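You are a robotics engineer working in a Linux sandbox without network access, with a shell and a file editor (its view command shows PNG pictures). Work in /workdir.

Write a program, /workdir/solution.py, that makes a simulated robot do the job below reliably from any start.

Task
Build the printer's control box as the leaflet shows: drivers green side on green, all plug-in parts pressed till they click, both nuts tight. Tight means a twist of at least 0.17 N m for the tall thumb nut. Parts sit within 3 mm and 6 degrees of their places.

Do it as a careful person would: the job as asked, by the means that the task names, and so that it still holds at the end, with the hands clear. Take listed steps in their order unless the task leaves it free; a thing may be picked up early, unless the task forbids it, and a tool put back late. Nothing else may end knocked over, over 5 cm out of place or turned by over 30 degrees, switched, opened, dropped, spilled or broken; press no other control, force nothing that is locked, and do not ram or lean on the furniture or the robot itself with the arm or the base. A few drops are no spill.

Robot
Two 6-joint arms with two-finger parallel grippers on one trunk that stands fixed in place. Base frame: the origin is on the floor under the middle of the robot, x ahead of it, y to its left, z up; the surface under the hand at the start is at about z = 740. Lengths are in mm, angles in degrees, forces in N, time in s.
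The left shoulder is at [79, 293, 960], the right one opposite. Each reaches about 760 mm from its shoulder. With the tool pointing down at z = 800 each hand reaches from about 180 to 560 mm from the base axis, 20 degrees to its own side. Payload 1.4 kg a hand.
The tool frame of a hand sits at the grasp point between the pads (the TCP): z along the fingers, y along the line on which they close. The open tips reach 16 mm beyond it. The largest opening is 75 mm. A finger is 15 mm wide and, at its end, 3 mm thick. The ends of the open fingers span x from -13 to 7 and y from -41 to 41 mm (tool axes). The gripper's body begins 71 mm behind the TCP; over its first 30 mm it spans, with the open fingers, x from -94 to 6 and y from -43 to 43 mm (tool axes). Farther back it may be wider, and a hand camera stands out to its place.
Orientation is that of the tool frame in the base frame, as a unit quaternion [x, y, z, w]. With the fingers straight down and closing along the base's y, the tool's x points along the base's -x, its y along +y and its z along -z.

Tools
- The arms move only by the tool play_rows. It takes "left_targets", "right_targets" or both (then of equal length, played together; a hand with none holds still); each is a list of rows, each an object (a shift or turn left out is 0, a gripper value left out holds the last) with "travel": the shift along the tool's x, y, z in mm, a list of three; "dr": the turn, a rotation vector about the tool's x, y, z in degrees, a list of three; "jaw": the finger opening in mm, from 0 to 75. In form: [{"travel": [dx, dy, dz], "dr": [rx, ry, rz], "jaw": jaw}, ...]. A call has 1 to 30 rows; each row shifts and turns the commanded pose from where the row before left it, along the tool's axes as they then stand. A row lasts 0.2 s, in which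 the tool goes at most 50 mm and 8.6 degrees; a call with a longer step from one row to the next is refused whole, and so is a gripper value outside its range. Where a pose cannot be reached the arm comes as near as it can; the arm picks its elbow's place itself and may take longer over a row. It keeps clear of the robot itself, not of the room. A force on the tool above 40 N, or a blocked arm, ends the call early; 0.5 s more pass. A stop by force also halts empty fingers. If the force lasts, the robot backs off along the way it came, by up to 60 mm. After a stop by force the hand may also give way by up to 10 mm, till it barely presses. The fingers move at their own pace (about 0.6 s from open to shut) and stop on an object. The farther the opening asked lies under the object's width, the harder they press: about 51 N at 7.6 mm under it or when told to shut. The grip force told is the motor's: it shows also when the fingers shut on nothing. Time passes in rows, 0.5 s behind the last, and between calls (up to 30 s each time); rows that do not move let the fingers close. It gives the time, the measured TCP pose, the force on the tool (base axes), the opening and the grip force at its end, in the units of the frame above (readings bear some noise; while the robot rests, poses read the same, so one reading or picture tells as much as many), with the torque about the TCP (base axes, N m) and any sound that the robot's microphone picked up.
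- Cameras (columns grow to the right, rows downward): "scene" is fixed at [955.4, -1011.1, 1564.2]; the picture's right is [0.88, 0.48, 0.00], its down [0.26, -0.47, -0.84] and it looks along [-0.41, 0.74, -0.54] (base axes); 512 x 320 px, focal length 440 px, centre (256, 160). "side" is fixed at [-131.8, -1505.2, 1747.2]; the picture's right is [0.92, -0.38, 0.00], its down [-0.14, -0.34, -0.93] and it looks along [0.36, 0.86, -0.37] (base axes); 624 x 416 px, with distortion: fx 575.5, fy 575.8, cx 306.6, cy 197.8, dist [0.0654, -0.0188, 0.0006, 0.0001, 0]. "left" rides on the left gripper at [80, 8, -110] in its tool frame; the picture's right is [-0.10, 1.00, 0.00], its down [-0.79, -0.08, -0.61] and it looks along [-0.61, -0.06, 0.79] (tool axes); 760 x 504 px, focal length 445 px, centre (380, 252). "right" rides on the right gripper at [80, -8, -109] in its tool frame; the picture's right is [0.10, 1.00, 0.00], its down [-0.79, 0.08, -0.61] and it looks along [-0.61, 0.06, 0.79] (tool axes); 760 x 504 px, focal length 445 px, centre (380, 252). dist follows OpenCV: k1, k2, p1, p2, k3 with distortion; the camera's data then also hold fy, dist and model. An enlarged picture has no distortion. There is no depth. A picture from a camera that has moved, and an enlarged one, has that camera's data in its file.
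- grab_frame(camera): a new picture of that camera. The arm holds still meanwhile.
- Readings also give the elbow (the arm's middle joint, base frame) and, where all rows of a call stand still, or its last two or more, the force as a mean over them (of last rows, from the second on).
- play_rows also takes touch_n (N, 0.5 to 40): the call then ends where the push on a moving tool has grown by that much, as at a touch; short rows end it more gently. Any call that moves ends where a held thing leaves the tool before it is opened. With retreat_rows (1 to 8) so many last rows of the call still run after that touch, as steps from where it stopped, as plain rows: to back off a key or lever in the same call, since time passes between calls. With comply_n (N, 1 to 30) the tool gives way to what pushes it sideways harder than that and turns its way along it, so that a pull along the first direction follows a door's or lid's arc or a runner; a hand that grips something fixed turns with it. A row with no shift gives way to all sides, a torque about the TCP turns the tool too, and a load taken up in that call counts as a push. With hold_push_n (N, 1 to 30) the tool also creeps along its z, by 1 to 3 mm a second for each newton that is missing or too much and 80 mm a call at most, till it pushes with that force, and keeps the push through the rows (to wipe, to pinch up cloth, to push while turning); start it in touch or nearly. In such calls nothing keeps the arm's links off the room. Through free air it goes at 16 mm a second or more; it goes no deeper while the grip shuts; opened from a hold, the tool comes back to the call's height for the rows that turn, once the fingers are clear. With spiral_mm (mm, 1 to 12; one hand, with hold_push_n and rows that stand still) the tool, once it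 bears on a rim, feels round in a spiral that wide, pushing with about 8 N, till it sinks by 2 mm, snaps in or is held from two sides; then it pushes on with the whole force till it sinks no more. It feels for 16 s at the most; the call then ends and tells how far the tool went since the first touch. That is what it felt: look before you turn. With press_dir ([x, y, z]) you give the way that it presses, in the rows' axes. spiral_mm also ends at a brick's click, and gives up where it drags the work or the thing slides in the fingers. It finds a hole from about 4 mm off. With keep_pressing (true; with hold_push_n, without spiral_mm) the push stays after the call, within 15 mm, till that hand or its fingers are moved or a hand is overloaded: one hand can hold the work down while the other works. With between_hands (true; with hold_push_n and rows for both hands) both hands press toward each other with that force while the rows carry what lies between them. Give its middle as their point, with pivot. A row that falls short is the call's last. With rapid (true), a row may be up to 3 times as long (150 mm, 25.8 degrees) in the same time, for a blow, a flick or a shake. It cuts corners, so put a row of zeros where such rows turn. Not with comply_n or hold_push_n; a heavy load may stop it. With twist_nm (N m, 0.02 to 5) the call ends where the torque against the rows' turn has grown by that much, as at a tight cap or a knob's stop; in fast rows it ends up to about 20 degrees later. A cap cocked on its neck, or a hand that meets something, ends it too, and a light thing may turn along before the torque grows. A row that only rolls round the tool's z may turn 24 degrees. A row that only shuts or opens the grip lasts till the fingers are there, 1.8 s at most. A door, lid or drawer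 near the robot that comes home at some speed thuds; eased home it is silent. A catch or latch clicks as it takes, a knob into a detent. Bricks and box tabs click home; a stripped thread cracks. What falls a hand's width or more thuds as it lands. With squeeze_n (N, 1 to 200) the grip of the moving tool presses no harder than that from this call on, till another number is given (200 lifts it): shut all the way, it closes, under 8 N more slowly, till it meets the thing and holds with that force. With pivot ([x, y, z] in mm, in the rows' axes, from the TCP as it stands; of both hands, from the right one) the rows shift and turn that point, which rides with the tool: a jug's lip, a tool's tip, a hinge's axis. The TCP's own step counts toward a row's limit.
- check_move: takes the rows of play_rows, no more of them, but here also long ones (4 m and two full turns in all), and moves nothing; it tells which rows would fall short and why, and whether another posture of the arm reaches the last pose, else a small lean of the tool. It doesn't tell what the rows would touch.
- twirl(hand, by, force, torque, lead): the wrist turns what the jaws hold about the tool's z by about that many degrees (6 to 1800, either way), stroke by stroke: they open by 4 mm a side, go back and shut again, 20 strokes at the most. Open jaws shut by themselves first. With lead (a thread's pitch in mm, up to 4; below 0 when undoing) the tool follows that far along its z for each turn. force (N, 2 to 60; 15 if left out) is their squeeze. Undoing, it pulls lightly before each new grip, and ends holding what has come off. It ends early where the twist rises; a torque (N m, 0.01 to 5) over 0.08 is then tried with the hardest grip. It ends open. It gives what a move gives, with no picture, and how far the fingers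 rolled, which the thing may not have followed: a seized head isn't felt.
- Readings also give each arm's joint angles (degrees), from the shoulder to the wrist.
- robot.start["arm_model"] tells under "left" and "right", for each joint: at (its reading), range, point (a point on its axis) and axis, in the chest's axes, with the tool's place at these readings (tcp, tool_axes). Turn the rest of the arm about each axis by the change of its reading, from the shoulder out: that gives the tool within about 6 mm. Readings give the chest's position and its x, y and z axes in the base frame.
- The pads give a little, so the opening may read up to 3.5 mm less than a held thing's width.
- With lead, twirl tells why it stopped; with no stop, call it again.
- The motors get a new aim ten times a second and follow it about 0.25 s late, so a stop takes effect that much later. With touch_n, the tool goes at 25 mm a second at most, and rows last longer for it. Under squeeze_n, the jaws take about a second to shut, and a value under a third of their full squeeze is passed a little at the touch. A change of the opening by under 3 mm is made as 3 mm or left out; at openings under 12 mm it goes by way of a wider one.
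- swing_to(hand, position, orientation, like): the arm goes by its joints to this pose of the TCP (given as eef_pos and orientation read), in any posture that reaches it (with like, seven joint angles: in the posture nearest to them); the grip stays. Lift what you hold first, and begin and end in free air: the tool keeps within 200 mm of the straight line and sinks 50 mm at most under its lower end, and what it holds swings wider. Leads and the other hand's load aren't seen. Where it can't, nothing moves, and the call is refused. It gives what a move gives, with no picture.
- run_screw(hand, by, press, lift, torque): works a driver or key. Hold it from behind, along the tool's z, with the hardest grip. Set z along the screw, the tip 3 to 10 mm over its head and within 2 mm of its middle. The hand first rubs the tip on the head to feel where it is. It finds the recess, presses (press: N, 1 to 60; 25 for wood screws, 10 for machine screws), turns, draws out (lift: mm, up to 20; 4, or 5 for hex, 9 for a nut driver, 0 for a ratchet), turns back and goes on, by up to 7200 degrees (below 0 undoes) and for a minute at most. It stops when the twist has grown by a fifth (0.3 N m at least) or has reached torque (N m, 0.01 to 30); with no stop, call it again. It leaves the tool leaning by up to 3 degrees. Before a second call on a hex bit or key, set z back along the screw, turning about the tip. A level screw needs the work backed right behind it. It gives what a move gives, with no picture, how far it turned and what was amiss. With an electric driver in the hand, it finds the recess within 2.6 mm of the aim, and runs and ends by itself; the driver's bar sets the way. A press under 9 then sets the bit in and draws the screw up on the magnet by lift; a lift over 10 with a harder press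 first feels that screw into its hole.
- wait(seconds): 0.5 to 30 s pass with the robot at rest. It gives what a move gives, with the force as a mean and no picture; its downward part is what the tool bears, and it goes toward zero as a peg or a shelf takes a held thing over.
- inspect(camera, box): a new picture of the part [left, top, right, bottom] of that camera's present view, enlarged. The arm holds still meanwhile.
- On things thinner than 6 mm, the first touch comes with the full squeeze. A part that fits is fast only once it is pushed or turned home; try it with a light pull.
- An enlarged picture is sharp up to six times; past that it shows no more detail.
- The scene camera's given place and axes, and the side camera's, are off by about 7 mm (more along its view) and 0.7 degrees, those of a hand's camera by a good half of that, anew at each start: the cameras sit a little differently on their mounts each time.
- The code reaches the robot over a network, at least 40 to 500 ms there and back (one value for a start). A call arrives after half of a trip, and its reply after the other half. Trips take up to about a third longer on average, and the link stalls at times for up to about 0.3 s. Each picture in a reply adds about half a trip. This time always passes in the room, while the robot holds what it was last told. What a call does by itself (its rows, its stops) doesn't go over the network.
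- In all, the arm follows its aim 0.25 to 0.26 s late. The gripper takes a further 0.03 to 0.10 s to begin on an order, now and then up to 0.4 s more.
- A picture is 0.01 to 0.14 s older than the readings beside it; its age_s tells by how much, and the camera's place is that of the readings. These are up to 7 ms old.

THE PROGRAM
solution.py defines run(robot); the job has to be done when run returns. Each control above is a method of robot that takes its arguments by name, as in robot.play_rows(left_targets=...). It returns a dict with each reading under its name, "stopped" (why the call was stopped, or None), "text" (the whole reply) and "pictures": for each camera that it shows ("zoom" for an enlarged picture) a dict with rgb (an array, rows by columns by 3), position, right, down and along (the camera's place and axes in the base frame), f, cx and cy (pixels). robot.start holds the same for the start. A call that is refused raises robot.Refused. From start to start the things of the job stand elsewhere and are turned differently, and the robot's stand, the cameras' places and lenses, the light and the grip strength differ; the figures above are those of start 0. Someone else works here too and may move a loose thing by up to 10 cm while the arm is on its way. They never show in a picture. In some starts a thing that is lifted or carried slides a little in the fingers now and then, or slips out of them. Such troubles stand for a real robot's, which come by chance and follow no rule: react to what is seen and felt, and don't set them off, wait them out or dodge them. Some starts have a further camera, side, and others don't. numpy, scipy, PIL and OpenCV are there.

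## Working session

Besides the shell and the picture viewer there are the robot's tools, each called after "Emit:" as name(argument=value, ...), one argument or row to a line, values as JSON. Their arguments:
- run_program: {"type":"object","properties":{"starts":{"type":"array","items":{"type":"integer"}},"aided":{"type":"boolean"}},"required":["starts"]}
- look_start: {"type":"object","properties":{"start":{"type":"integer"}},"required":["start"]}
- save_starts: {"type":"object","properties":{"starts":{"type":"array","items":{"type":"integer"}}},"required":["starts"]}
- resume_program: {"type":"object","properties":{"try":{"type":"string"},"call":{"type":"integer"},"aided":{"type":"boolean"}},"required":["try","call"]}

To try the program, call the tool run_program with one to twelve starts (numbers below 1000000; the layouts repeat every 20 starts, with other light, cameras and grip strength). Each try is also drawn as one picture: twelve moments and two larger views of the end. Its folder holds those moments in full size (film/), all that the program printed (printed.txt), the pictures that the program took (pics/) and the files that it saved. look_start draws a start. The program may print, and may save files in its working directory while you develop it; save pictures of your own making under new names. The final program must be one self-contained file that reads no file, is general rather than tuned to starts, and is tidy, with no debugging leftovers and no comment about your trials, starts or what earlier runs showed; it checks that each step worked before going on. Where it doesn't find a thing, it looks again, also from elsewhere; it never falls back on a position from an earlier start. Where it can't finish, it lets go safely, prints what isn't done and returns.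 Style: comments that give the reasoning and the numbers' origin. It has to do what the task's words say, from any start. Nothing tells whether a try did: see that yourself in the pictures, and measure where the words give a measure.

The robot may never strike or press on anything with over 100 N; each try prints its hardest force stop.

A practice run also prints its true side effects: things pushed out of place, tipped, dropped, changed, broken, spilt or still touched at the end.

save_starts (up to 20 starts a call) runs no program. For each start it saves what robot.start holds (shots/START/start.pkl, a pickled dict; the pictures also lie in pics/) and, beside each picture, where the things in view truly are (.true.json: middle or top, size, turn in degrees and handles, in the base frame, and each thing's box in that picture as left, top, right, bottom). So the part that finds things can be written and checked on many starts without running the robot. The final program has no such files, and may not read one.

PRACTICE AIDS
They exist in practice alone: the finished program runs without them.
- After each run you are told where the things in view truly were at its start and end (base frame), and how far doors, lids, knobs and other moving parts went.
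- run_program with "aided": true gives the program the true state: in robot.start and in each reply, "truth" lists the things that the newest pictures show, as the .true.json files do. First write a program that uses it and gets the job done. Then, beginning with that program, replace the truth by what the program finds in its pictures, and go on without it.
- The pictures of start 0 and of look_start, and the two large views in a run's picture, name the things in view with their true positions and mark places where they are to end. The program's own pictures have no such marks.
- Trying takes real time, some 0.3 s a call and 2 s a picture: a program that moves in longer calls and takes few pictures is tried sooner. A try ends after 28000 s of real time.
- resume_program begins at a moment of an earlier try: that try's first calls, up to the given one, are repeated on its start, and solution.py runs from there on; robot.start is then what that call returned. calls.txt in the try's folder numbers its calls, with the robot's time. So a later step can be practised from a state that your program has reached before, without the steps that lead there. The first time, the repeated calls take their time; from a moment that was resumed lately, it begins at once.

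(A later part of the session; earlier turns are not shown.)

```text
  File "solution.py", line 2093, in L
    print('%4d %6.0f' % (_D['n'], b.readings.get('time_s', 0) if b else 0), *a, file=_D['log'], flush=True)
    ~~~~~^^^^^^^^^^^^^^^^^^^^^^^^^^^^^^^^^^^^^^^^^^^^^^^^^^^^^^^^^^^^^^^^^^^^^^^^^^^^^^^^^^^^^^^^^^^^^^^^^^
TypeError: print() got an unexpected keyword argument 'file'

start 6: the program crashed; ended at 7 s after 2 calls; force stops 0; side effects: none; picture: runs/021_start6/film.png
truly, at the start (base frame, mm): controller case middle [484.0, 93.0, 754.0], turned -6.0 degrees; controller card middle [494.0, -106.0, 760.0], turned -61.0 degrees; fan hood middle [381.0, 476.0, 768.0], turned 73.0 degrees; motor driver middle [330.0, -322.0, 757.0], turned -83.0 degrees; motor driver middle [299.0, -192.0, 750.0], turned 2.0 degrees; motor driver middle [308.0, -271.0, 751.0], turned -162.0 degrees; motor driver middle [338.0, -243.0, 757.0], turned -102.0 degrees; flat fuse middle [335.0, -171.0, 749.0], turned -68.0 degrees; terminal block middle [374.0, -284.0, 751.0], turned -168.0 degrees; tall thumb nut middle [355.0, 300.0, 756.0], turned 56.0 degrees; tall thumb nut middle [402.0, 322.0, 756.0], turned 104.0 degrees; circuit parts board middle [409.0, -175.0, 747.0], turned -88.0 degrees; fan hood board middle [419.0, 410.0, 743.0], turned -81.0 degrees
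truly, at the end (base frame, mm): controller case middle [484.0, 93.0, 754.0], turned -6.0 degrees; controller card middle [494.0, -106.0, 760.0], turned -61.0 degrees; fan hood middle [381.0, 476.0, 768.0], turned 73.0 degrees; motor driver middle [330.0, -322.0, 757.0], turned -83.0 degrees; motor driver middle [299.0, -192.0, 750.0], turned 2.0 degrees; motor driver middle [308.0, -271.0, 751.0], turned -162.0 degrees; motor driver middle [338.0, -243.0, 757.0], turned -102.0 degrees; flat fuse middle [335.0, -171.0, 749.0], turned -68.0 degrees; terminal block middle [374.0, -284.0, 751.0], turned -168.0 degrees; tall thumb nut middle [355.0, 300.0, 756.0], turned 56.0 degrees; tall thumb nut middle [402.0, 322.0, 756.0], turned 104.0 degrees; fan hood board middle [419.0, 410.0, 743.0], turned -81.0 degrees; circuit parts board middle [409.0, -175.0, 747.0], turned -88.0 degrees; orange t-shirt middle [611.0, -472.0, 776.0], its own corners (two of the hem, then the upper outer ends) [[615.0, -551.0, 745.0], [607.0, -479.0, 745.0], [709.0, -423.0, 745.0], [534.0, -527.0, 745.0]], the middle of its top edge [633.0, -388.0, 749.0], 21% lying open; laundry bin middle [620.0, -475.0, 782.0], turned 0.0 degrees
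e'

During handling of the above exception, another exception occurred:

Traceback (most recent call last):
  File "solution.py", line 2230, in run
    try: _run0(robot)
         ~~~~~^^^^^^^
  File "solution.py", line 2083, in run
    job.clear_hands()
    ~~~~~~~~~~~~~~~^^
  File "solution.py", line 2071, in clear_hands
    hand.withdraw()
    ~~~~~~~~~~~~~^^
  File "solution.py", line 1052, in withdraw
    self.travel(T)
    ~~~~~~~~~~~^^^
  File "solution.py", line 1046, in travel
    self.follow(best[1] + [T])
    ~~~~~~~~~~~^^^^^^^^^^^^^^^
  File "solution.py", line 1005, in follow
    stopped = self.play(rows[first:first + 30], **options)['stopped']
              ~~~~~~~~~^^^^^^^^^^^^^^^^^^^^^^^^^^^^^^^^^^^
  File "solution.py", line 988, in play
    return self.act('play_rows', **{f'{self.name}_targets': rows}, **options)
           ~~~~~~~~^^^^^^^^^^^^^^^^^^^^^^^^^^^^^^^^^^^^^^^^^^^^^^^^^^^^^^^^^^
  File "solution.py", line 980, in act
    reply = self.bench.call(control, **arguments)
  File "solution.py", line 2210, in _call2
    return _call1(self, control, **a)
  File "solution.py", line 2106, in _call
    L('   .', control if control != 'play_rows' else '', h[0], len(rows), 'd', np.sum([x.get('travel', [0, 0, 0]) for x in rows] + [[0, 0, 0]], 0), [x['jaw'] for x in rows if 'jaw' in x] or '',
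    ~^^^^^^^^^^^^^^^^^^^^^^^^^^^^^^^^^^^^^^^^^^^^^^^^^^^^^^^^^^^^^^^^^^^^^^^^^^^^^^^^^^^^^^^^^^^^^^^^^^^^^^^^^^^^^^^^^^^^^^^^^^^^^^^^^^^^^^^^^^^^^^^^^^^^^^^^^^^^^^^^^^^^^^^^^^^^^^^^^^^^^^^^^^^^
  File "solution.py", line 2093, in L
    print('%4d %6.0f' % (_D['n'], b.readings.get('time_s', 0) if b else 0), *a, file=_D['log'], flush=True)
    ~~~~~^^^^^^^^^^^^^^^^^^^^^^^^^^^^^^^^^^^^^^^^^^^^^^^^^^^^^^^^^^^^^^^^^^^^^^^^^^^^^^^^^^^^^^^^^^^^^^^^^^
TypeError: print() got an unexpected keyword argument 'file'

start 8: the program crashed; ended at 4 s after 2 calls; force stops 0; side effects: none; picture: runs/021_start8/film.png
truly, at the start (base frame, mm): controller case middle [465.0, 158.0, 754.0], turned 36.0 degrees; controller card middle [498.0, -27.0, 760.0], turned -172.0 degrees; fan hood middle [410.0, 529.0, 768.0], turned 123.0 degrees; motor driver middle [284.0, -242.0, 748.0], turned -169.0 degrees; motor driver middle [522.0, -190.0, 750.0], turned -3.0 degrees; motor driver middle [511.0, -255.0, 752.0], turned 27.0 degrees; motor driver middle [459.0, -217.0, 758.0], turned -168.0 degrees; flat fuse middle [340.0, 2.0, 749.0], turned -103.0 degrees; terminal block middle [387.0, -139.0, 751.0], turned -52.0 degrees; tall thumb nut middle [392.0, 300.0, 756.0], turned 139.0 degrees; tall thumb nut middle [363.0, 361.0, 752.0], turned -123.0 degrees; orange t-shirt middle [611.0, -422.0, 776.0], its own corners (two of the hem, then the upper outer ends) [[615.0, -501.0, 745.0], [607.0, -429.0, 745.0], [709.0, -373.0, 745.0], [534.0, -477.0, 745.0]], the middle of its top edge [633.0, -338.0, 749.0], 21% lying open; circuit parts board middle [410.0, -130.0, 747.0], turned -90.0 degrees; fan hood board middle [466.0, 430.0, 743.0], turned -92.0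 degrees; laundry bin middle [620.0, -425.0, 782.0], turned 0.0 degrees
truly, at the end (base frame, mm): controller case middle [465.0, 158.0, 754.0], turned 36.0 degrees; controller card middle [498.0, -27.0, 760.0], turned -172.0 degrees; fan hood middle [410.0, 529.0, 768.0], turned 123.0 degrees; motor driver middle [284.0, -242.0, 748.0], turned -169.0 degrees; motor driver middle [522.0, -190.0, 750.0], turned -3.0 degrees; motor driver middle [511.0, -255.0, 752.0], turned 27.0 degrees; motor driver middle [459.0, -217.0, 758.0], turned -168.0 degrees; flat fuse middle [340.0, 2.0, 749.0], turned -103.0 degrees; terminal block middle [387.0, -139.0, 751.0], turned -52.0 degrees; tall thumb nut middle [392.0, 300.0, 756.0], turned 139.0 degrees; tall thumb nut middle [363.0, 361.0, 752.0], turned -123.0 degrees; fan hood board middle [466.0, 430.0, 743.0], turned -92.0 degrees; orange t-shirt middle [611.0, -422.0, 776.0], its own corners (two of the hem, then the upper outer ends) [[615.0, -501.0, 745.0], [607.0, -429.0, 745.0], [709.0, -373.0, 745.0], [534.0, -477.0, 745.0]], the middle of its top edge [633.0, -338.0, 749.0], 21% lying open; circuit parts board middle [410.0, -130.0, 747.0], turned -90.0 degrees; laundry bin middle [620.0, -425.0, 782.0], turned 0.0 degrees
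e'

During handling of the above exception, another exception occurred:

Traceback (most recent call last):
  File "solution.py", line 2230, in run
    try: _run0(robot)
         ~~~~~^^^^^^^
  File "solution.py", line 2083, in run
    job.clear_hands()
    ~~~~~~~~~~~~~~~^^
  File "solution.py", line 2071, in clear_hands
    hand.withdraw()
    ~~~~~~~~~~~~~^^
  File "solution.py", line 1052, in withdraw
    self.travel(T)
    ~~~~~~~~~~~^^^
  File "solution.py", line 1046, in travel
    self.follow(best[1] + [T])
    ~~~~~~~~~~~^^^^^^^^^^^^^^^
  File "solution.py", line 1005, in follow
    stopped = self.play(rows[first:first + 30], **options)['stopped']
              ~~~~~~~~~^^^^^^^^^^^^^^^^^^^^^^^^^^^^^^^^^^^
  File "solution.py", line 988, in play
    return self.act('play_rows', **{f'{self.name}_targets': rows}, **options)
           ~~~~~~~~^^^^^^^^^^^^^^^^^^^^^^^^^^^^^^^^^^^^^^^^^^^^^^^^^^^^^^^^^^
  File "solution.py", line 980, in act
    reply = self.bench.call(control, **arguments)
  File "solution.py", line 2210, in _call2
    return _call1(self, control, **a)
  File "solution.py", line 2106, in _call
    L('   .', control if control != 'play_rows' else '', h[0], len(rows), 'd', np.sum([x.get('travel', [0, 0, 0]) for x in rows] + [[0, 0, 0]], 0), [x['jaw'] for x in rows if 'jaw' in x] or '',
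    ~^^^^^^^^^^^^^^^^^^^^^^^^^^^^^^^^^^^^^^^^^^^^^^^^^^^^^^^^^^^^^^^^^^^^^^^^^^^^^^^^^^^^^^^^^^^^^^^^^^^^^^^^^^^^^^^^^^^^^^^^^^^^^^^^^^^^^^^^^^^^^^^^^^^^^^^^^^^^^^^^^^^^^^^^^^^^^^^^^^^^^^^^^^^^
  File "solution.py", line 2093, in L
    print('%4d %6.0f' % (_D['n'], b.readings.get('time_s', 0) if b else 0), *a, file=_D['log'], flush=True)
    ~~~~~^^^^^^^^^^^^^^^^^^^^^^^^^^^^^^^^^^^^^^^^^^^^^^^^^^^^^^^^^^^^^^^^^^^^^^^^^^^^^^^^^^^^^^^^^^^^^^^^^^
TypeError: print() got an unexpected keyword argument 'file'

start 10: the program crashed; ended at 4 s after 2 calls; force stops 0; side effects: none; picture: runs/021_start10/film.png
truly, at the start (base frame, mm): controller case middle [610.0, 100.0, 754.0], turned -90.0 degrees; controller card middle [551.0, -80.0, 764.0], turned -95.0 degrees; fan hood middle [573.0, 449.0, 768.0], turned 61.0 degrees; motor driver middle [464.0, -226.0, 757.0], turned -160.0 degrees; motor driver middle [591.0, -317.0, 758.0], turned 137.0 degrees; motor driver middle [400.0, -195.0, 751.0], turned -180.0 degrees; motor driver middle [541.0, -268.0, 758.0], turned 163.0 degrees; flat fuse middle [476.0, -34.0, 749.0], turned -114.0 degrees; terminal block middle [457.0, -307.0, 751.0], turned 94.0 degrees; tall thumb nut middle [453.0, 342.0, 756.0], turned 69.0 degrees; tall thumb nut middle [556.0, 250.0, 756.0], turned -158.0 degrees; fan hood board middle [512.0, 378.0, 743.0], turned -82.0 degrees
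truly, at the end (base frame, mm): controller case middle [610.0, 100.0, 754.0], turned -90.0 degrees; controller card middle [551.0, -80.0, 764.0], turned -95.0 degrees; fan hood middle [573.0, 449.0, 768.0], turned 61.0 degrees; motor driver middle [464.0, -226.0, 757.0], turned -160.0 degrees; motor driver middle [591.0, -317.0, 758.0], turned 137.0 degrees; motor driver middle [400.0, -195.0, 751.0], turned -180.0 degrees; motor driver middle [541.0, -268.0, 758.0], turned 163.0 degrees; flat fuse middle [476.0, -34.0, 749.0], turned -114.0 degrees; terminal block middle [457.0, -307.0, 751.0], turned 94.0 degrees; tall thumb nut middle [453.0, 342.0, 756.0], turned 69.0 degrees; tall thumb nut middle [556.0, 250.0, 756.0], turned -158.0 degrees; fan hood board middle [512.0, 378.0, 743.0], turned -82.0 degrees; circuit parts board middle [514.0, -181.0, 747.0], turned -89.0 degrees
e'

During handling of the above exception, another exception occurred:

Traceback (most recent call last):
  File "solution.py", line 2230, in run
    try: _run0(robot)
         ~~~~~^^^^^^^
  File "solution.py", line 2083, in run
    job.clear_hands()
    ~~~~~~~~~~~~~~~^^
  File "solution.py", line 2071, in clear_hands
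    hand.withdraw()
    ~~~~~~~~~~~~~^^
  File "solution.py", line 1052, in withdraw
    self.travel(T)
    ~~~~~~~~~~~^^^
  File "solution.py", line 1046, in travel
    self.follow(best[1] + [T])
    ~~~~~~~~~~~^^^^^^^^^^^^^^^
  File "solution.py", line 1005, in follow
    stopped = self.play(rows[first:first + 30], **options)['stopped']
              ~~~~~~~~~^^^^^^^^^^^^^^^^^^^^^^^^^^^^^^^^^^^
  File "solution.py", line 988, in play
    return self.act('play_rows', **{f'{self.name}_targets': rows}, **options)
           ~~~~~~~~^^^^^^^^^^^^^^^^^^^^^^^^^^^^^^^^^^^^^^^^^^^^^^^^^^^^^^^^^^
  File "solution.py", line 980, in act
    reply = self.bench.call(control, **arguments)
  File "solution.py", line 2210, in _call2
    return _call1(self, control, **a)
  File "solution.py", line 2106, in _call
    L('   .', control if control != 'play_rows' else '', h[0], len(rows), 'd', np.sum([x.get('travel', [0, 0, 0]) for x in rows] + [[0, 0, 0]], 0), [x['jaw'] for x in rows if 'jaw' in x] or '',
    ~^^^^^^^^^^^^^^^^^^^^^^^^^^^^^^^^^^^^^^^^^^^^^^^^^^^^^^^^^^^^^^^^^^^^^^^^^^^^^^^^^^^^^^^^^^^^^^^^^^^^^^^^^^^^^^^^^^^^^^^^^^^^^^^^^^^^^^^^^^^^^^^^^^^^^^^^^^^^^^^^^^^^^^^^^^^^^^^^^^^^^^^^^^^^
  File "solution.py", line 2093, in L
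    print('%4d %6.0f' % (_D['n'], b.readings.get('time_s', 0) if b else 0), *a, file=_D['log'], flush=True)
    ~~~~~^^^^^^^^^^^^^^^^^^^^^^^^^^^^^^^^^^^^^^^^^^^^^^^^^^^^^^^^^^^^^^^^^^^^^^^^^^^^^^^^^^^^^^^^^^^^^^^^^^
TypeError: print() got an unexpected keyword argument 'file'

start 12: the program crashed; ended at 7 s after 2 calls; force stops 0; side effects: none; picture: runs/021_start12/film.png
truly, at the start (base frame, mm): controller case middle [370.0, 44.0, 754.0], turned 140.0 degrees; controller card middle [399.0, -205.0, 759.0], turned 71.0 degrees; fan hood middle [240.0, 397.0, 768.0], turned 54.0 degrees; motor driver middle [259.0, -317.0, 754.0], turned -139.0 degrees; motor driver middle [205.0, -243.0, 750.0], turned -179.0 degrees; motor driver middle [348.0, -340.0, 758.0], turned 90.0 degrees; motor driver middle [293.0, -308.0, 755.0], turned -170.0 degrees; flat fuse middle [268.0, -372.0, 749.0], turned -128.0 degrees; terminal block middle [283.0, -260.0, 751.0], turned 130.0 degrees; tall thumb nut middle [363.0, 177.0, 754.0], turned -108.0 degrees; tall thumb nut middle [374.0, 273.0, 756.0], turned -167.0 degrees; circuit parts board middle [310.0, -230.0, 747.0], turned -90.0 degrees; fan hood board middle [314.0, 334.0, 743.0], turned -93.0 degrees; control box leaflet middle [651.0, 83.0, 873.0], turned -83.0 degrees
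truly, at the end (base frame, mm): controller case middle [370.0, 44.0, 754.0], turned 140.0 degrees; controller card middle [399.0, -205.0, 759.0], turned 71.0 degrees; fan hood middle [240.0, 397.0, 768.0], turned 54.0 degrees; motor driver middle [259.0, -317.0, 754.0], turned -139.0 degrees; motor driver middle [205.0, -243.0, 750.0], turned -179.0 degrees; motor driver middle [348.0, -340.0, 758.0], turned 90.0 degrees; motor driver middle [293.0, -308.0, 755.0], turned -170.0 degrees; flat fuse middle [268.0, -372.0, 749.0], turned -128.0 degrees; terminal block middle [283.0, -260.0, 751.0], turned 130.0 degrees; tall thumb nut middle [363.0, 177.0, 754.0], turned -108.0 degrees; tall thumb nut middle [374.0, 273.0, 756.0], turned -167.0 degrees; fan hood board middle [314.0, 334.0, 743.0], turned -93.0 degrees; circuit parts board middle [310.0, -230.0, 747.0], turned -90.0 degrees; orange t-shirt middle [511.0, -522.0, 776.0], its own corners (two of the hem, then the upper outer ends) [[516.0, -601.0, 745.0], [507.0, -529.0, 745.0], [609.0, -472.0, 745.0], [434.0, -577.0, 745.0]], the middle of its top edge [534.0, -438.0, 749.0], 21% lying open; laundry bin middle [520.0, -525.0, 782.0], turned 0.0 degrees
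e'

During handling of the above exception, another exception occurred:

Traceback (most recent call last):
  File "solution.py", line 2230, in run
    try: _run0(robot)
         ~~~~~^^^^^^^
  File "solution.py", line 2083, in run
    job.clear_hands()
    ~~~~~~~~~~~~~~~^^
  File "solution.py", line 2071, in clear_hands
    hand.withdraw()
    ~~~~~~~~~~~~~^^
  File "solution.py", line 1052, in withdraw
    self.travel(T)
    ~~~~~~~~~~~^^^
  File "solution.py", line 1046, in travel
    self.follow(best[1] + [T])
    ~~~~~~~~~~~^^^^^^^^^^^^^^^
  File "solution.py", line 1005, in follow
    stopped = self.play(rows[first:first + 30], **options)['stopped']
              ~~~~~~~~~^^^^^^^^^^^^^^^^^^^^^^^^^^^^^^^^^^^
  File "solution.py", line 988, in play
    return self.act('play_rows', **{f'{self.name}_targets': rows}, **options)
           ~~~~~~~~^^^^^^^^^^^^^^^^^^^^^^^^^^^^^^^^^^^^^^^^^^^^^^^^^^^^^^^^^^
  File "solution.py", line 980, in act
    reply = self.bench.call(control, **arguments)
  File "solution.py", line 2210, in _call2
    return _call1(self, control, **a)
  File "solution.py", line 2106, in _call
    L('   .', control if control != 'play_rows' else '', h[0], len(rows), 'd', np.sum([x.get('travel', [0, 0, 0]) for x in rows] + [[0, 0, 0]], 0), [x['jaw'] for x in rows if 'jaw' in x] or '',
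    ~^^^^^^^^^^^^^^^^^^^^^^^^^^^^^^^^^^^^^^^^^^^^^^^^^^^^^^^^^^^^^^^^^^^^^^^^^^^^^^^^^^^^^^^^^^^^^^^^^^^^^^^^^^^^^^^^^^^^^^^^^^^^^^^^^^^^^^^^^^^^^^^^^^^^^^^^^^^^^^^^^^^^^^^^^^^^^^^^^^^^^^^^^^^^
  File "solution.py", line 2093, in L
    print('%4d %6.0f' % (_D['n'], b.readings.get('time_s', 0) if b else 0), *a, file=_D['log'], flush=True)
    ~~~~~^^^^^^^^^^^^^^^^^^^^^^^^^^^^^^^^^^^^^^^^^^^^^^^^^^^^^^^^^^^^^^^^^^^^^^^^^^^^^^^^^^^^^^^^^^^^^^^^^^
TypeError: print() got an unexpected keyword argument 'file'

start 15: the program crashed; ended at 7 s after 2 calls; force stops 0; side effects: none; picture: runs/021_start15/film.png
truly, at the start (base frame, mm): controller case middle [353.0, 97.0, 754.0], turned -27.0 degrees; controller card middle [410.0, -91.0, 760.0], turned 50.0 degrees; fan hood middle [301.0, 490.0, 768.0], turned -57.0 degrees; motor driver middle [265.0, -177.0, 757.0], turned 171.0 degrees; motor driver middle [436.0, -218.0, 750.0], turned -29.0 degrees; motor driver middle [350.0, -195.0, 757.0], turned 43.0 degrees; motor driver middle [247.0, -298.0, 757.0], turned -163.0 degrees; flat fuse middle [279.0, -150.0, 749.0], turned -21.0 degrees; terminal block middle [229.0, -277.0, 751.0], turned 21.0 degrees; tall thumb nut middle [353.0, 257.0, 756.0], turned -67.0 degrees; tall thumb nut middle [246.0, 331.0, 754.0], turned 98.0 degrees; circuit parts board middle [315.0, -178.0, 747.0], turned -91.0 degrees; fan hood board middle [337.0, 390.0, 743.0], turned -91.0 degrees; control box leaflet middle [639.0, 169.0, 873.0], turned -100.0 degrees
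truly, at the end (base frame, mm): controller case middle [353.0, 97.0, 754.0], turned -27.0 degrees; controller card middle [410.0, -91.0, 760.0], turned 50.0 degrees; fan hood middle [301.0, 490.0, 768.0], turned -57.0 degrees; motor driver middle [265.0, -177.0, 757.0], turned 171.0 degrees; motor driver middle [436.0, -218.0, 750.0], turned -29.0 degrees; motor driver middle [350.0, -195.0, 757.0], turned 43.0 degrees; motor driver middle [247.0, -298.0, 757.0], turned -163.0 degrees; flat fuse middle [279.0, -150.0, 749.0], turned -21.0 degrees; terminal block middle [229.0, -277.0, 751.0], turned 21.0 degrees; tall thumb nut middle [353.0, 257.0, 756.0], turned -67.0 degrees; tall thumb nut middle [246.0, 331.0, 754.0], turned 98.0 degrees; fan hood board middle [337.0, 390.0, 743.0], turned -91.0 degrees; orange t-shirt middle [511.0, -472.0, 776.0], its own corners (two of the hem, then the upper outer ends) [[516.0, -551.0, 745.0], [507.0, -479.0, 745.0], [609.0, -422.0, 745.0], [434.0, -527.0, 745.0]], the middle of its top edge [534.0, -388.0, 749.0], 21% lying open; laundry bin middle [520.0, -475.0, 782.0], turned 0.0 degrees; circuit parts board middle [315.0, -178.0, 747.0], turned -91.0 degrees
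e'

During handling of the above exception, another exception occurred:

Traceback (most recent call last):
  File "solution.py", line 2230, in run
    try: _run0(robot)
         ~~~~~^^^^^^^
  File "solution.py", line 2083, in run
    job.clear_hands()
    ~~~~~~~~~~~~~~~^^
  File "solution.py", line 2071, in clear_hands
    hand.withdraw()
    ~~~~~~~~~~~~~^^
  File "solution.py", line 1052, in withdraw
    self.travel(T)
    ~~~~~~~~~~~^^^
  File "solution.py", line 1046, in travel
    self.follow(best[1] + [T])
    ~~~~~~~~~~~^^^^^^^^^^^^^^^
  File "solution.py", line 1005, in follow
    stopped = self.play(rows[first:first + 30], **options)['stopped']
              ~~~~~~~~~^^^^^^^^^^^^^^^^^^^^^^^^^^^^^^^^^^^
  File "solution.py", line 988, in play
    return self.act('play_rows', **{f'{self.name}_targets': rows}, **options)
           ~~~~~~~~^^^^^^^^^^^^^^^^^^^^^^^^^^^^^^^^^^^^^^^^^^^^^^^^^^^^^^^^^^
  File "solution.py", line 980, in act
    reply = self.bench.call(control, **arguments)
  File "solution.py", line 2210, in _call2
    return _call1(self, control, **a)
  File "solution.py", line 2106, in _call
    L('   .', control if control != 'play_rows' else '', h[0], len(rows), 'd', np.sum([x.get('travel', [0, 0, 0]) for x in rows] + [[0, 0, 0]], 0), [x['jaw'] for x in rows if 'jaw' in x] or '',
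    ~^^^^^^^^^^^^^^^^^^^^^^^^^^^^^^^^^^^^^^^^^^^^^^^^^^^^^^^^^^^^^^^^^^^^^^^^^^^^^^^^^^^^^^^^^^^^^^^^^^^^^^^^^^^^^^^^^^^^^^^^^^^^^^^^^^^^^^^^^^^^^^^^^^^^^^^^^^^^^^^^^^^^^^^^^^^^^^^^^^^^^^^^^^^^
  File "solution.py", line 2093, in L
    print('%4d %6.0f' % (_D['n'], b.readings.get('time_s', 0) if b else 0), *a, file=_D['log'], flush=True)
    ~~~~~^^^^^^^^^^^^^^^^^^^^^^^^^^^^^^^^^^^^^^^^^^^^^^^^^^^^^^^^^^^^^^^^^^^^^^^^^^^^^^^^^^^^^^^^^^^^^^^^^^
TypeError: print() got an unexpected keyword argument 'file'

start 18: the program crashed; ended at 4 s after 2 calls; force stops 0; side effects: none; picture: runs/021_start18/film.png
truly, at the start (base frame, mm): controller case middle [560.0, 200.0, 754.0], turned -90.0 degrees; controller card middle [536.0, 14.0, 762.0], turned 34.0 degrees; fan hood middle [500.0, 598.0, 768.0], turned 21.0 degrees; motor driver middle [530.0, -83.0, 754.0], turned 152.0 degrees; motor driver middle [543.0, -150.0, 758.0], turned -103.0 degrees; motor driver middle [481.0, -152.0, 758.0], turned -169.0 degrees; motor driver middle [571.0, -230.0, 750.0], turned -17.0 degrees; flat fuse middle [396.0, 8.0, 749.0], turned 170.0 degrees; terminal block middle [438.0, -155.0, 751.0], turned -49.0 degrees; tall thumb nut middle [534.0, 404.0, 756.0], turned -86.0 degrees; tall thumb nut middle [350.0, 468.0, 750.0], turned 164.0 degrees; fan hood board middle [473.0, 511.0, 743.0], turned -96.0 degrees; circuit parts board middle [460.0, -80.0, 747.0], turned -90.0 degrees; orange t-shirt middle [661.0, -372.0, 776.0], its own corners (two of the hem, then the upper outer ends) [[666.0, -451.0, 745.0], [657.0, -379.0, 745.0], [759.0, -322.0, 745.0], [584.0, -427.0, 745.0]], the middle of its top edge [684.0, -288.0, 749.0], 21% lying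 open; laundry bin middle [670.0, -375.0, 782.0], turned 0.0 degrees
truly, at the end (base frame, mm): controller case middle [560.0, 200.0, 754.0], turned -90.0 degrees; controller card middle [536.0, 14.0, 762.0], turned 34.0 degrees; fan hood middle [500.0, 598.0, 768.0], turned 21.0 degrees; motor driver middle [530.0, -83.0, 754.0], turned 152.0 degrees; motor driver middle [543.0, -150.0, 758.0], turned -103.0 degrees; motor driver middle [481.0, -152.0, 758.0], turned -169.0 degrees; motor driver middle [571.0, -230.0, 750.0], turned -17.0 degrees; flat fuse middle [396.0, 8.0, 749.0], turned 170.0 degrees; terminal block middle [438.0, -155.0, 751.0], turned -49.0 degrees; tall thumb nut middle [534.0, 404.0, 756.0], turned -86.0 degrees; tall thumb nut middle [350.0, 468.0, 750.0], turned 164.0 degrees; fan hood board middle [473.0, 511.0, 743.0], turned -96.0 degrees
e'

During handling of the above exception, another exception occurred:

Traceback (most recent call last):
  File "solution.py", line 2230, in run
    try: _run0(robot)
         ~~~~~^^^^^^^
  File "solution.py", line 2083, in run
    job.clear_hands()
    ~~~~~~~~~~~~~~~^^
  File "solution.py", line 2071, in clear_hands
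    hand.withdraw()
    ~~~~~~~~~~~~~^^
  File "solution.py", line 1052, in withdraw
    self.travel(T)
    ~~~~~~~~~~~^^^
  File "solution.py", line 1046, in travel
    self.follow(best[1] + [T])
    ~~~~~~~~~~~^^^^^^^^^^^^^^^
  File "solution.py", line 1005, in follow
    stopped = self.play(rows[first:first + 30], **options)['stopped']
              ~~~~~~~~~^^^^^^^^^^^^^^^^^^^^^^^^^^^^^^^^^^^
  File "solution.py", line 988, in play
    return self.act('play_rows', **{f'{self.name}_targets': rows}, **options)
           ~~~~~~~~^^^^^^^^^^^^^^^^^^^^^^^^^^^^^^^^^^^^^^^^^^^^^^^^^^^^^^^^^^
  File "solution.py", line 980, in act
    reply = self.bench.call(control, **arguments)
  File "solution.py", line 2210, in _call2
    return _call1(self, control, **a)
  File "solution.py", line 2106, in _call
    L('   .', control if control != 'play_rows' else '', h[0], len(rows), 'd', np.sum([x.get('travel', [0, 0, 0]) for x in rows] + [[0, 0, 0]], 0), [x['jaw'] for x in rows if 'jaw' in x] or '',
    ~^^^^^^^^^^^^^^^^^^^^^^^^^^^^^^^^^^^^^^^^^^^^^^^^^^^^^^^^^^^^^^^^^^^^^^^^^^^^^^^^^^^^^^^^^^^^^^^^^^^^^^^^^^^^^^^^^^^^^^^^^^^^^^^^^^^^^^^^^^^^^^^^^^^^^^^^^^^^^^^^^^^^^^^^^^^^^^^^^^^^^^^^^^^^
  File "solution.py", line 2093, in L
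    print('%4d %6.0f' % (_D['n'], b.readings.get('time_s', 0) if b else 0), *a, file=_D['log'], flush=True)
    ~~~~~^^^^^^^^^^^^^^^^^^^^^^^^^^^^^^^^^^^^^^^^^^^^^^^^^^^^^^^^^^^^^^^^^^^^^^^^^^^^^^^^^^^^^^^^^^^^^^^^^^
TypeError: print() got an unexpected keyword argument 'file'
```

```bash
cd /workdir && ls && wc -l src/*.py && cat devtail.py ex/j1.py mk.sh fake.py
```

```text
all.txt
bak_ctx7a
cks.py
dev.py
devtail.py
ed.py
ev.py
ex
fake.py
kin_test.py
lg.py
lo.sh
lst.py
mk.sh
models_dev.py
mont.py
off.py
pf.py
pics
rect.py
rs.sh
runs
sh.py
shots
solution.py
src
start0
stg.py
truths.py
v
    85 src/10_geometry.py
   106 src/20_arm.py
   103 src/30_shape.py
   335 src/40_vision.py
   218 src/50_parts.py
   286 src/60_hand.py
   184 src/70_search.py
   222 src/80_plan.py
   284 src/85_skills.py
   260 src/90_job.py
  2083 total


# ======================= development harness (never part of the final program) =======================
import pickle as _pk, time as _tm, os as _os, sys as _sys, traceback as _tb
np.set_printoptions(precision=1, suppress=True, linewidth=200)
_D = dict(n=0, log=None, bench=None, fits=[], t0=_tm.time(), truth={}, base=0)
def L(*a):
    if _D['log'] is None: _D['log'] = open('log.txt', 'w')
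    b = _D['bench']
    print('%4d %6.0f' % (_D['n'], b.readings.get('time_s', 0) if b else 0), *a, file=_D['log'], flush=True)
KINDS = {k.name: k for k in (DRIVER, TERMINAL, FUSE, NUT, CARD, HOOD, CASE)}
_TN = {'motor driver': 'motor driver', 'terminal block': 'terminal block', 'fuse': 'flat fuse', 'thumb nut': 'tall thumb nut', 'card': 'controller card', 'hood': 'fan hood', 'case': 'controller case'}
_call0 = Bench.call
def _call(self, control, **a):
    _D['bench'] = self; _D['n'] += 1
    r = _call0(self, control, **a)
    if r.get('truth') and control in ('grab_frame', 'inspect'): _D['truth'] = r['truth']
    if control in ('grab_frame', 'inspect'): _D['k'] = _D.get('k', -1) + 1
    else:
        ex = [l for l in r['text'].split('\n') if l and not l.startswith(('time_s', 'left_', 'right_', 'chest', 'left joints', 'right joints', 'truth', 'head pan'))]
        h = a.get('hand') or ('left' if 'left_targets' in a else 'right')
        rows = a.get(h + '_targets', [])
        L('   .', control if control != 'play_rows' else '', h[0], len(rows), 'd', np.sum([x.get('travel', [0, 0, 0]) for x in rows] + [[0, 0, 0]], 0), [x['jaw'] for x in rows if 'jaw' in x] or '',
          {k: v for k, v in a.items() if 'targets' not in k and k != 'hand'} or '', 'at', np.array(r[h + '_eef_pos']), 'F', np.array(r[h + '_contact_force']), 'w', r[h + '_grip_width'], r['stopped'] or '', ' | '.join(ex)[:300])
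    return r
Bench.call = _call
_view0 = View.__init__
def _view(self, picture, white):
    _view0(self, picture, white); self.n = _D['n']; self.rgb = picture['rgb']; self.meta = dict(n=_D['n'], k=_D['k'], f=picture['f'], cx=picture['cx'], cy=picture['cy'], white=white)
View.__init__ = _view
def _sname(sh):
    for k in KINDS.values():
        if sh in k.looks: return k.name
    return ('fingers', round(2 * (np.abs(sh.corners[:, 1]).min() + .2)))
def _draw(tag, shape, F, view, blockers):
    im = view.rgb.copy()
    o = Outline(shape, F.T, view, blockers, 3000)
    for u in view.pixel(carry(F.T, o.points)): cv2.circle(im, (int((u[0] - .5) * 16), int((u[1] - .5) * 16)), 18, (255, 0, 255), -1, cv2.LINE_AA, 4)
    cv2.putText(im, '%d %s q%.2f a%.2f n%d' % (view.n, tag, F.quality, F.agreement, F.count), (5, 24), 0, .8, (255, 255, 0), 2, cv2.LINE_AA)
    _os.makedirs('fits', exist_ok=True); cv2.imwrite('fits/%04d_%s.jpg' % (view.n, tag.replace(' ', '_')), im[..., ::-1], [1, 85])
def _terr(kind, T):
    ts = [t for t in _D['truth'] if t['name'] == _TN[kind.name]]
    if not ts: return ''
    m = carry(T, kind.shape.middle); t = min(ts, key=lambda t: norm(m - t['centre']))
    return 'vs truth %s yaw %.0f/%.0f tilt %.0f/%.0f' % (m - t['centre'], heading(T[:3, 0]), t['yaw'], angle(T[:3, 2], Z), t['tilt'])
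def _keep(fn, rec):
    with open('fits.pkl', 'ab') as f: _pk.dump((fn, rec), f)
_track0, _rec0, _case0, _meas0, _ident0 = track, recognise, recognise_case, Hand.measure, identify
def track(shape, T, views, blockers, reach, doubt):
    F = _track0(shape, T, views, blockers, reach, doubt)
    nut = shape in NUT.looks[1:]
    if nut and F.score <= _D['F'].score: return F
    _D['F'] = F
    _keep('track', dict(shape=_sname(shape), T=T, views=[v.meta for v in views], blockers=[(_sname(s), P) for s, P in blockers], reach=reach, doubt=doubt, out=F.T, q=F.quality, a=F.agreement))
    _draw(str(_sname(shape)), shape, F, views[0], blockers); return F
def recognise(kind, view, place, up, blockers):
    F = _rec0(kind, view, place, up, blockers); _D['F'] = F
    _keep('recognise', dict(shape=kind.name, views=[view.meta], place=place, up=up, blockers=[(_sname(s), P) for s, P in blockers], out=F.T, q=F.quality, a=F.agreement))
    _draw('new ' + kind.name, kind.shape, F, view, blockers); return F
def recognise_case(view, back, blockers):
    F = _case0(view, back, blockers); _D['F'] = F
    _keep('case', dict(shape='case', views=[view.meta], back=back, blockers=[(_sname(s), P) for s, P in blockers], out=F.T, q=F.quality, a=F.agreement))
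    _draw('new case', CASE.shape, F, view, blockers); return F
def _meas(self, part, *a, **k):
    T0 = part.T; ok = _meas0(self, part, *a, **k); F = _D['F']; P = self.eye @ F.T; m = part.kind.shape.middle
    L('measure', self.name[0], part.kind.name, 'OK' if ok else 'BAD', 'q%.2f a%.2f n%d' % (F.quality, F.agreement, F.count), 'moved(tool)', self.T[:3, :3].T @ (carry(P, m) - carry(T0, m)), self.T[:3, :3].T @ turn_of(P @ inv(T0)), _terr(part.kind, P), 'v%.2f' % part.votes if part.kind.handed else '')
    return ok
Hand.measure = _meas
def identify(hand, kind, place, *a, **k):
    p = _ident0(hand, kind, place, *a, **k); F = _D['F']; P = hand.eye @ F.T
    L('identify', hand.name[0], kind.name, 'OK' if p[0] else 'BAD', place, 'q%.2f a%.2f n%d' % (F.quality, F.agreement, F.count), 'low %.0f' % (carry(P, kind.bulk.corners)[:, 2].min() - TABLE), _terr(kind, P)); return p
_cal0 = calibrate
def calibrate(s):
    r = _cal0(s); L('calibrate', r, [(a.offsets, a.foot_shift) for a in dict.fromkeys(a for a, _, _ in s)]); return r
class _P(_pk.Pickler):
    def persistent_id(self, o):
        if isinstance(o, Kind): return ('kind', o.name)
        if o is _D['robot']: return ('robot', 0)
        if isinstance(o, type) and o.__name__ in ('Bench', 'Hand', 'Arm', 'Part', 'Grasp', 'Job'): return ('cls', o.__name__)
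def _plain(o, memo):
    if id(o) in memo: return ('ref', memo[id(o)])
    if isinstance(o, Kind): return ('kind', o.name)
    if o is _D['robot']: return ('robot',)
    if type(o).__name__ in ('Bench', 'Hand', 'Arm', 'Part', 'Grasp', 'Job'):
        memo[id(o)] = k = len(memo); return ('obj', k, type(o).__name__, {a: _plain(v, memo) for a, v in o.__dict__.items() if a != 'readings'})
    if isinstance(o, (list, tuple)): return ('list', isinstance(o, tuple), [_plain(v, memo) for v in o])
    if isinstance(o, dict): return ('dict', [(_plain(k, memo), _plain(v, memo)) for k, v in o.items()])
    return ('val', o)
def _rich(p, memo):
    t = p[0]
    if t == 'ref': return memo[p[1]]
    if t == 'kind': return KINDS[p[1]]
    if t == 'robot': return _D['robot']
    if t == 'obj':
        memo[p[1]] = o = object.__new__(globals()[p[2]])
        for a, v in p[3].items(): o.__dict__[a] = _rich(v, memo)
        return o
    if t == 'list': return (tuple if p[1] else list)(_rich(v, memo) for v in p[2])
    if t == 'dict': return {_rich(k, memo): _rich(v, memo) for k, v in p[1]}
    return p[1]
def checkpoint(o, tag=''):
    _os.makedirs('ck', exist_ok=True); b = _D['bench']
    _pk.dump((_D['n'], _plain(o, {}), {k: v for k, v in b.readings.items() if k not in ('pictures', 'truth')}), open('ck/%d.pkl' % _D['n'], 'wb')); L('== checkpoint', _D['n'], tag)
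def restore(path):
    n, p, r = _pk.load(open(path, 'rb')); o = _rich(p, {}); b = o if isinstance(o, Bench) else o.bench
    b.readings = dict(r); b.readings.update(_D['robot'].start if _D['robot'] else {}); _D['n'] = n; _D['bench'] = b; return o
_print0 = print
def desc(g): return 'w%.0f pad%s a%+.0f'%(g.width,carry(g.T,[1,0,12]),angle(g.T[:3,2],-Z)*np.sign(g.T[2,0]+1e-6))
def off(hand, base, seat):
    D = inv(base.T @ seat) @ hand.load.T; return 'off %s %s' % (D[:3, 3], turn_of(D))
def peek(cam, at, half=60, tag='peek'):
    """a zoom of the scene camera, for the record only"""
    p = _D['robot'].start['pictures'].get(cam) or _D.get('scene'); d = np.array(at) - p['position']
    u = np.array([d @ p['right'], d @ p['down']]) / (d @ p['along']) * p['f'] + [p['cx'], p['cy']]
    _D['bench'].call('inspect', camera=cam, box=[float(v) for v in (u[0] - half, u[1] - half * .625, u[0] + half, u[1] + half * .625)])
def tru(name, near=None):
    ts = [t for t in _D['bench'].readings.get('truth', []) if name in t['name'] and (near is None or norm(near.middle - t['centre']) < 40)]
    return ' '.join('<%d %d %d y%d t%d>' % (*t['centre'], t['yaw'], t['tilt']) for t in ts)
def extra(*a): pass
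class Late(BaseException): pass
class TooLate(BaseException): pass
REAL, PER = 6600, 900
_call1 = Bench.call
def _call2(self, control, **a):
    if _tm.time() - _D['t0'] > REAL and not _D.get('over'): _D['over'] = True; raise TooLate
    if self.readings['time_s'] > _D.get('limit', 1e9): _D['limit'] = 1e9; raise Late
    return _call1(self, control, **a)
Bench.call = _call2
_att = Job.attempt
def _att2(self, step, *a):
    _D['limit'] = self.bench.readings['time_s'] + PER
    try: return _att(self, step, *a)
    except (Late, Exception) as e:
        L('SKIP', repr(e), _tb.format_exc() if not isinstance(e, (Late, Trouble)) else ''); _print0('SKIP', self.done, repr(e)[:80])
        if step.__name__ != 'install' or not a[0].small: raise TooLate
        _D['limit'] = 1e9; self.clear_hands(); b = self.bench
        for p in b.built: p.lost = False
        b.parts = [p for p in b.parts if not p.lost]
    finally: _D['limit'] = 1e9
Job.attempt = _att2
def print(*a):
    if str(a[0]).startswith('Trouble'): _D['tr'] = _D.get('tr', 0) + 1
    else: _print0(*a)
_run0 = run
def run(robot):
    _D['robot'] = robot
    try: _run0(robot)
    except TooLate: _print0('cut')
    _print0('troubles', _D.get('tr', 0), 'real', round(_tm.time() - _D['t0']), 'cpu', round(_tm.process_time()))
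#!/bin/bash
# mk.sh [experiment]: builds solution.py from src (+ harness + experiment)
cd /workdir
if [ -z "$1" ]; then cat src/*.py | grep -v '#D$' > solution.py; else cat src/*.py devtail.py "$@" > solution.py; fi
python -m pyflakes solution.py 2>/dev/null | head; python -c "import ast;ast.parse(open('solution.py').read())"
"""A kinematic stand-in with blank pictures, to catch plain bugs and to time the planning."""
import pickle,numpy as np
class Fake:
    class Refused(Exception): pass
    def __init__(s,G,start=0):
        s.G=G;s.start=pickle.load(open(f'/workdir/shots/{start}/start.pkl','rb'));s.r={k:v for k,v in s.start.items() if k!='pictures'};s.r.update(text='',stopped=None)
    def play_rows(s,**k):
        G=s.G
        for h in('left','right'):
            T=G['pose'](G['Rotation'].from_quat(s.r[h+'_orientation']).as_matrix(),s.r[h+'_eef_pos'])
            rows=k.get(h+'_targets',[]);assert len(rows)<=30
            for r in rows:
                assert np.linalg.norm(r.get('travel',[0]))<=50 and np.linalg.norm(r.get('dr',[0]))<=8.6
                T=T@G['pose'](G['turn'](r.get('dr',[0,0,0])),r.get('travel',[0,0,0]));s.r['time_s']+=.2
                if 'jaw' in r:s.r[h+'_grip_width']=r['jaw']
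            s.r[h+'_orientation']=G['Rotation'].from_matrix(T[:3,:3]).as_quat();s.r[h+'_eef_pos']=T[:3,3]
        return dict(s.r)
    def grab_frame(s,camera): return dict(s.r,pictures={camera:s.start['pictures'][camera]})
    def inspect(s,camera,box): return dict(s.r,pictures={'zoom':s.start['pictures'][camera]})
```

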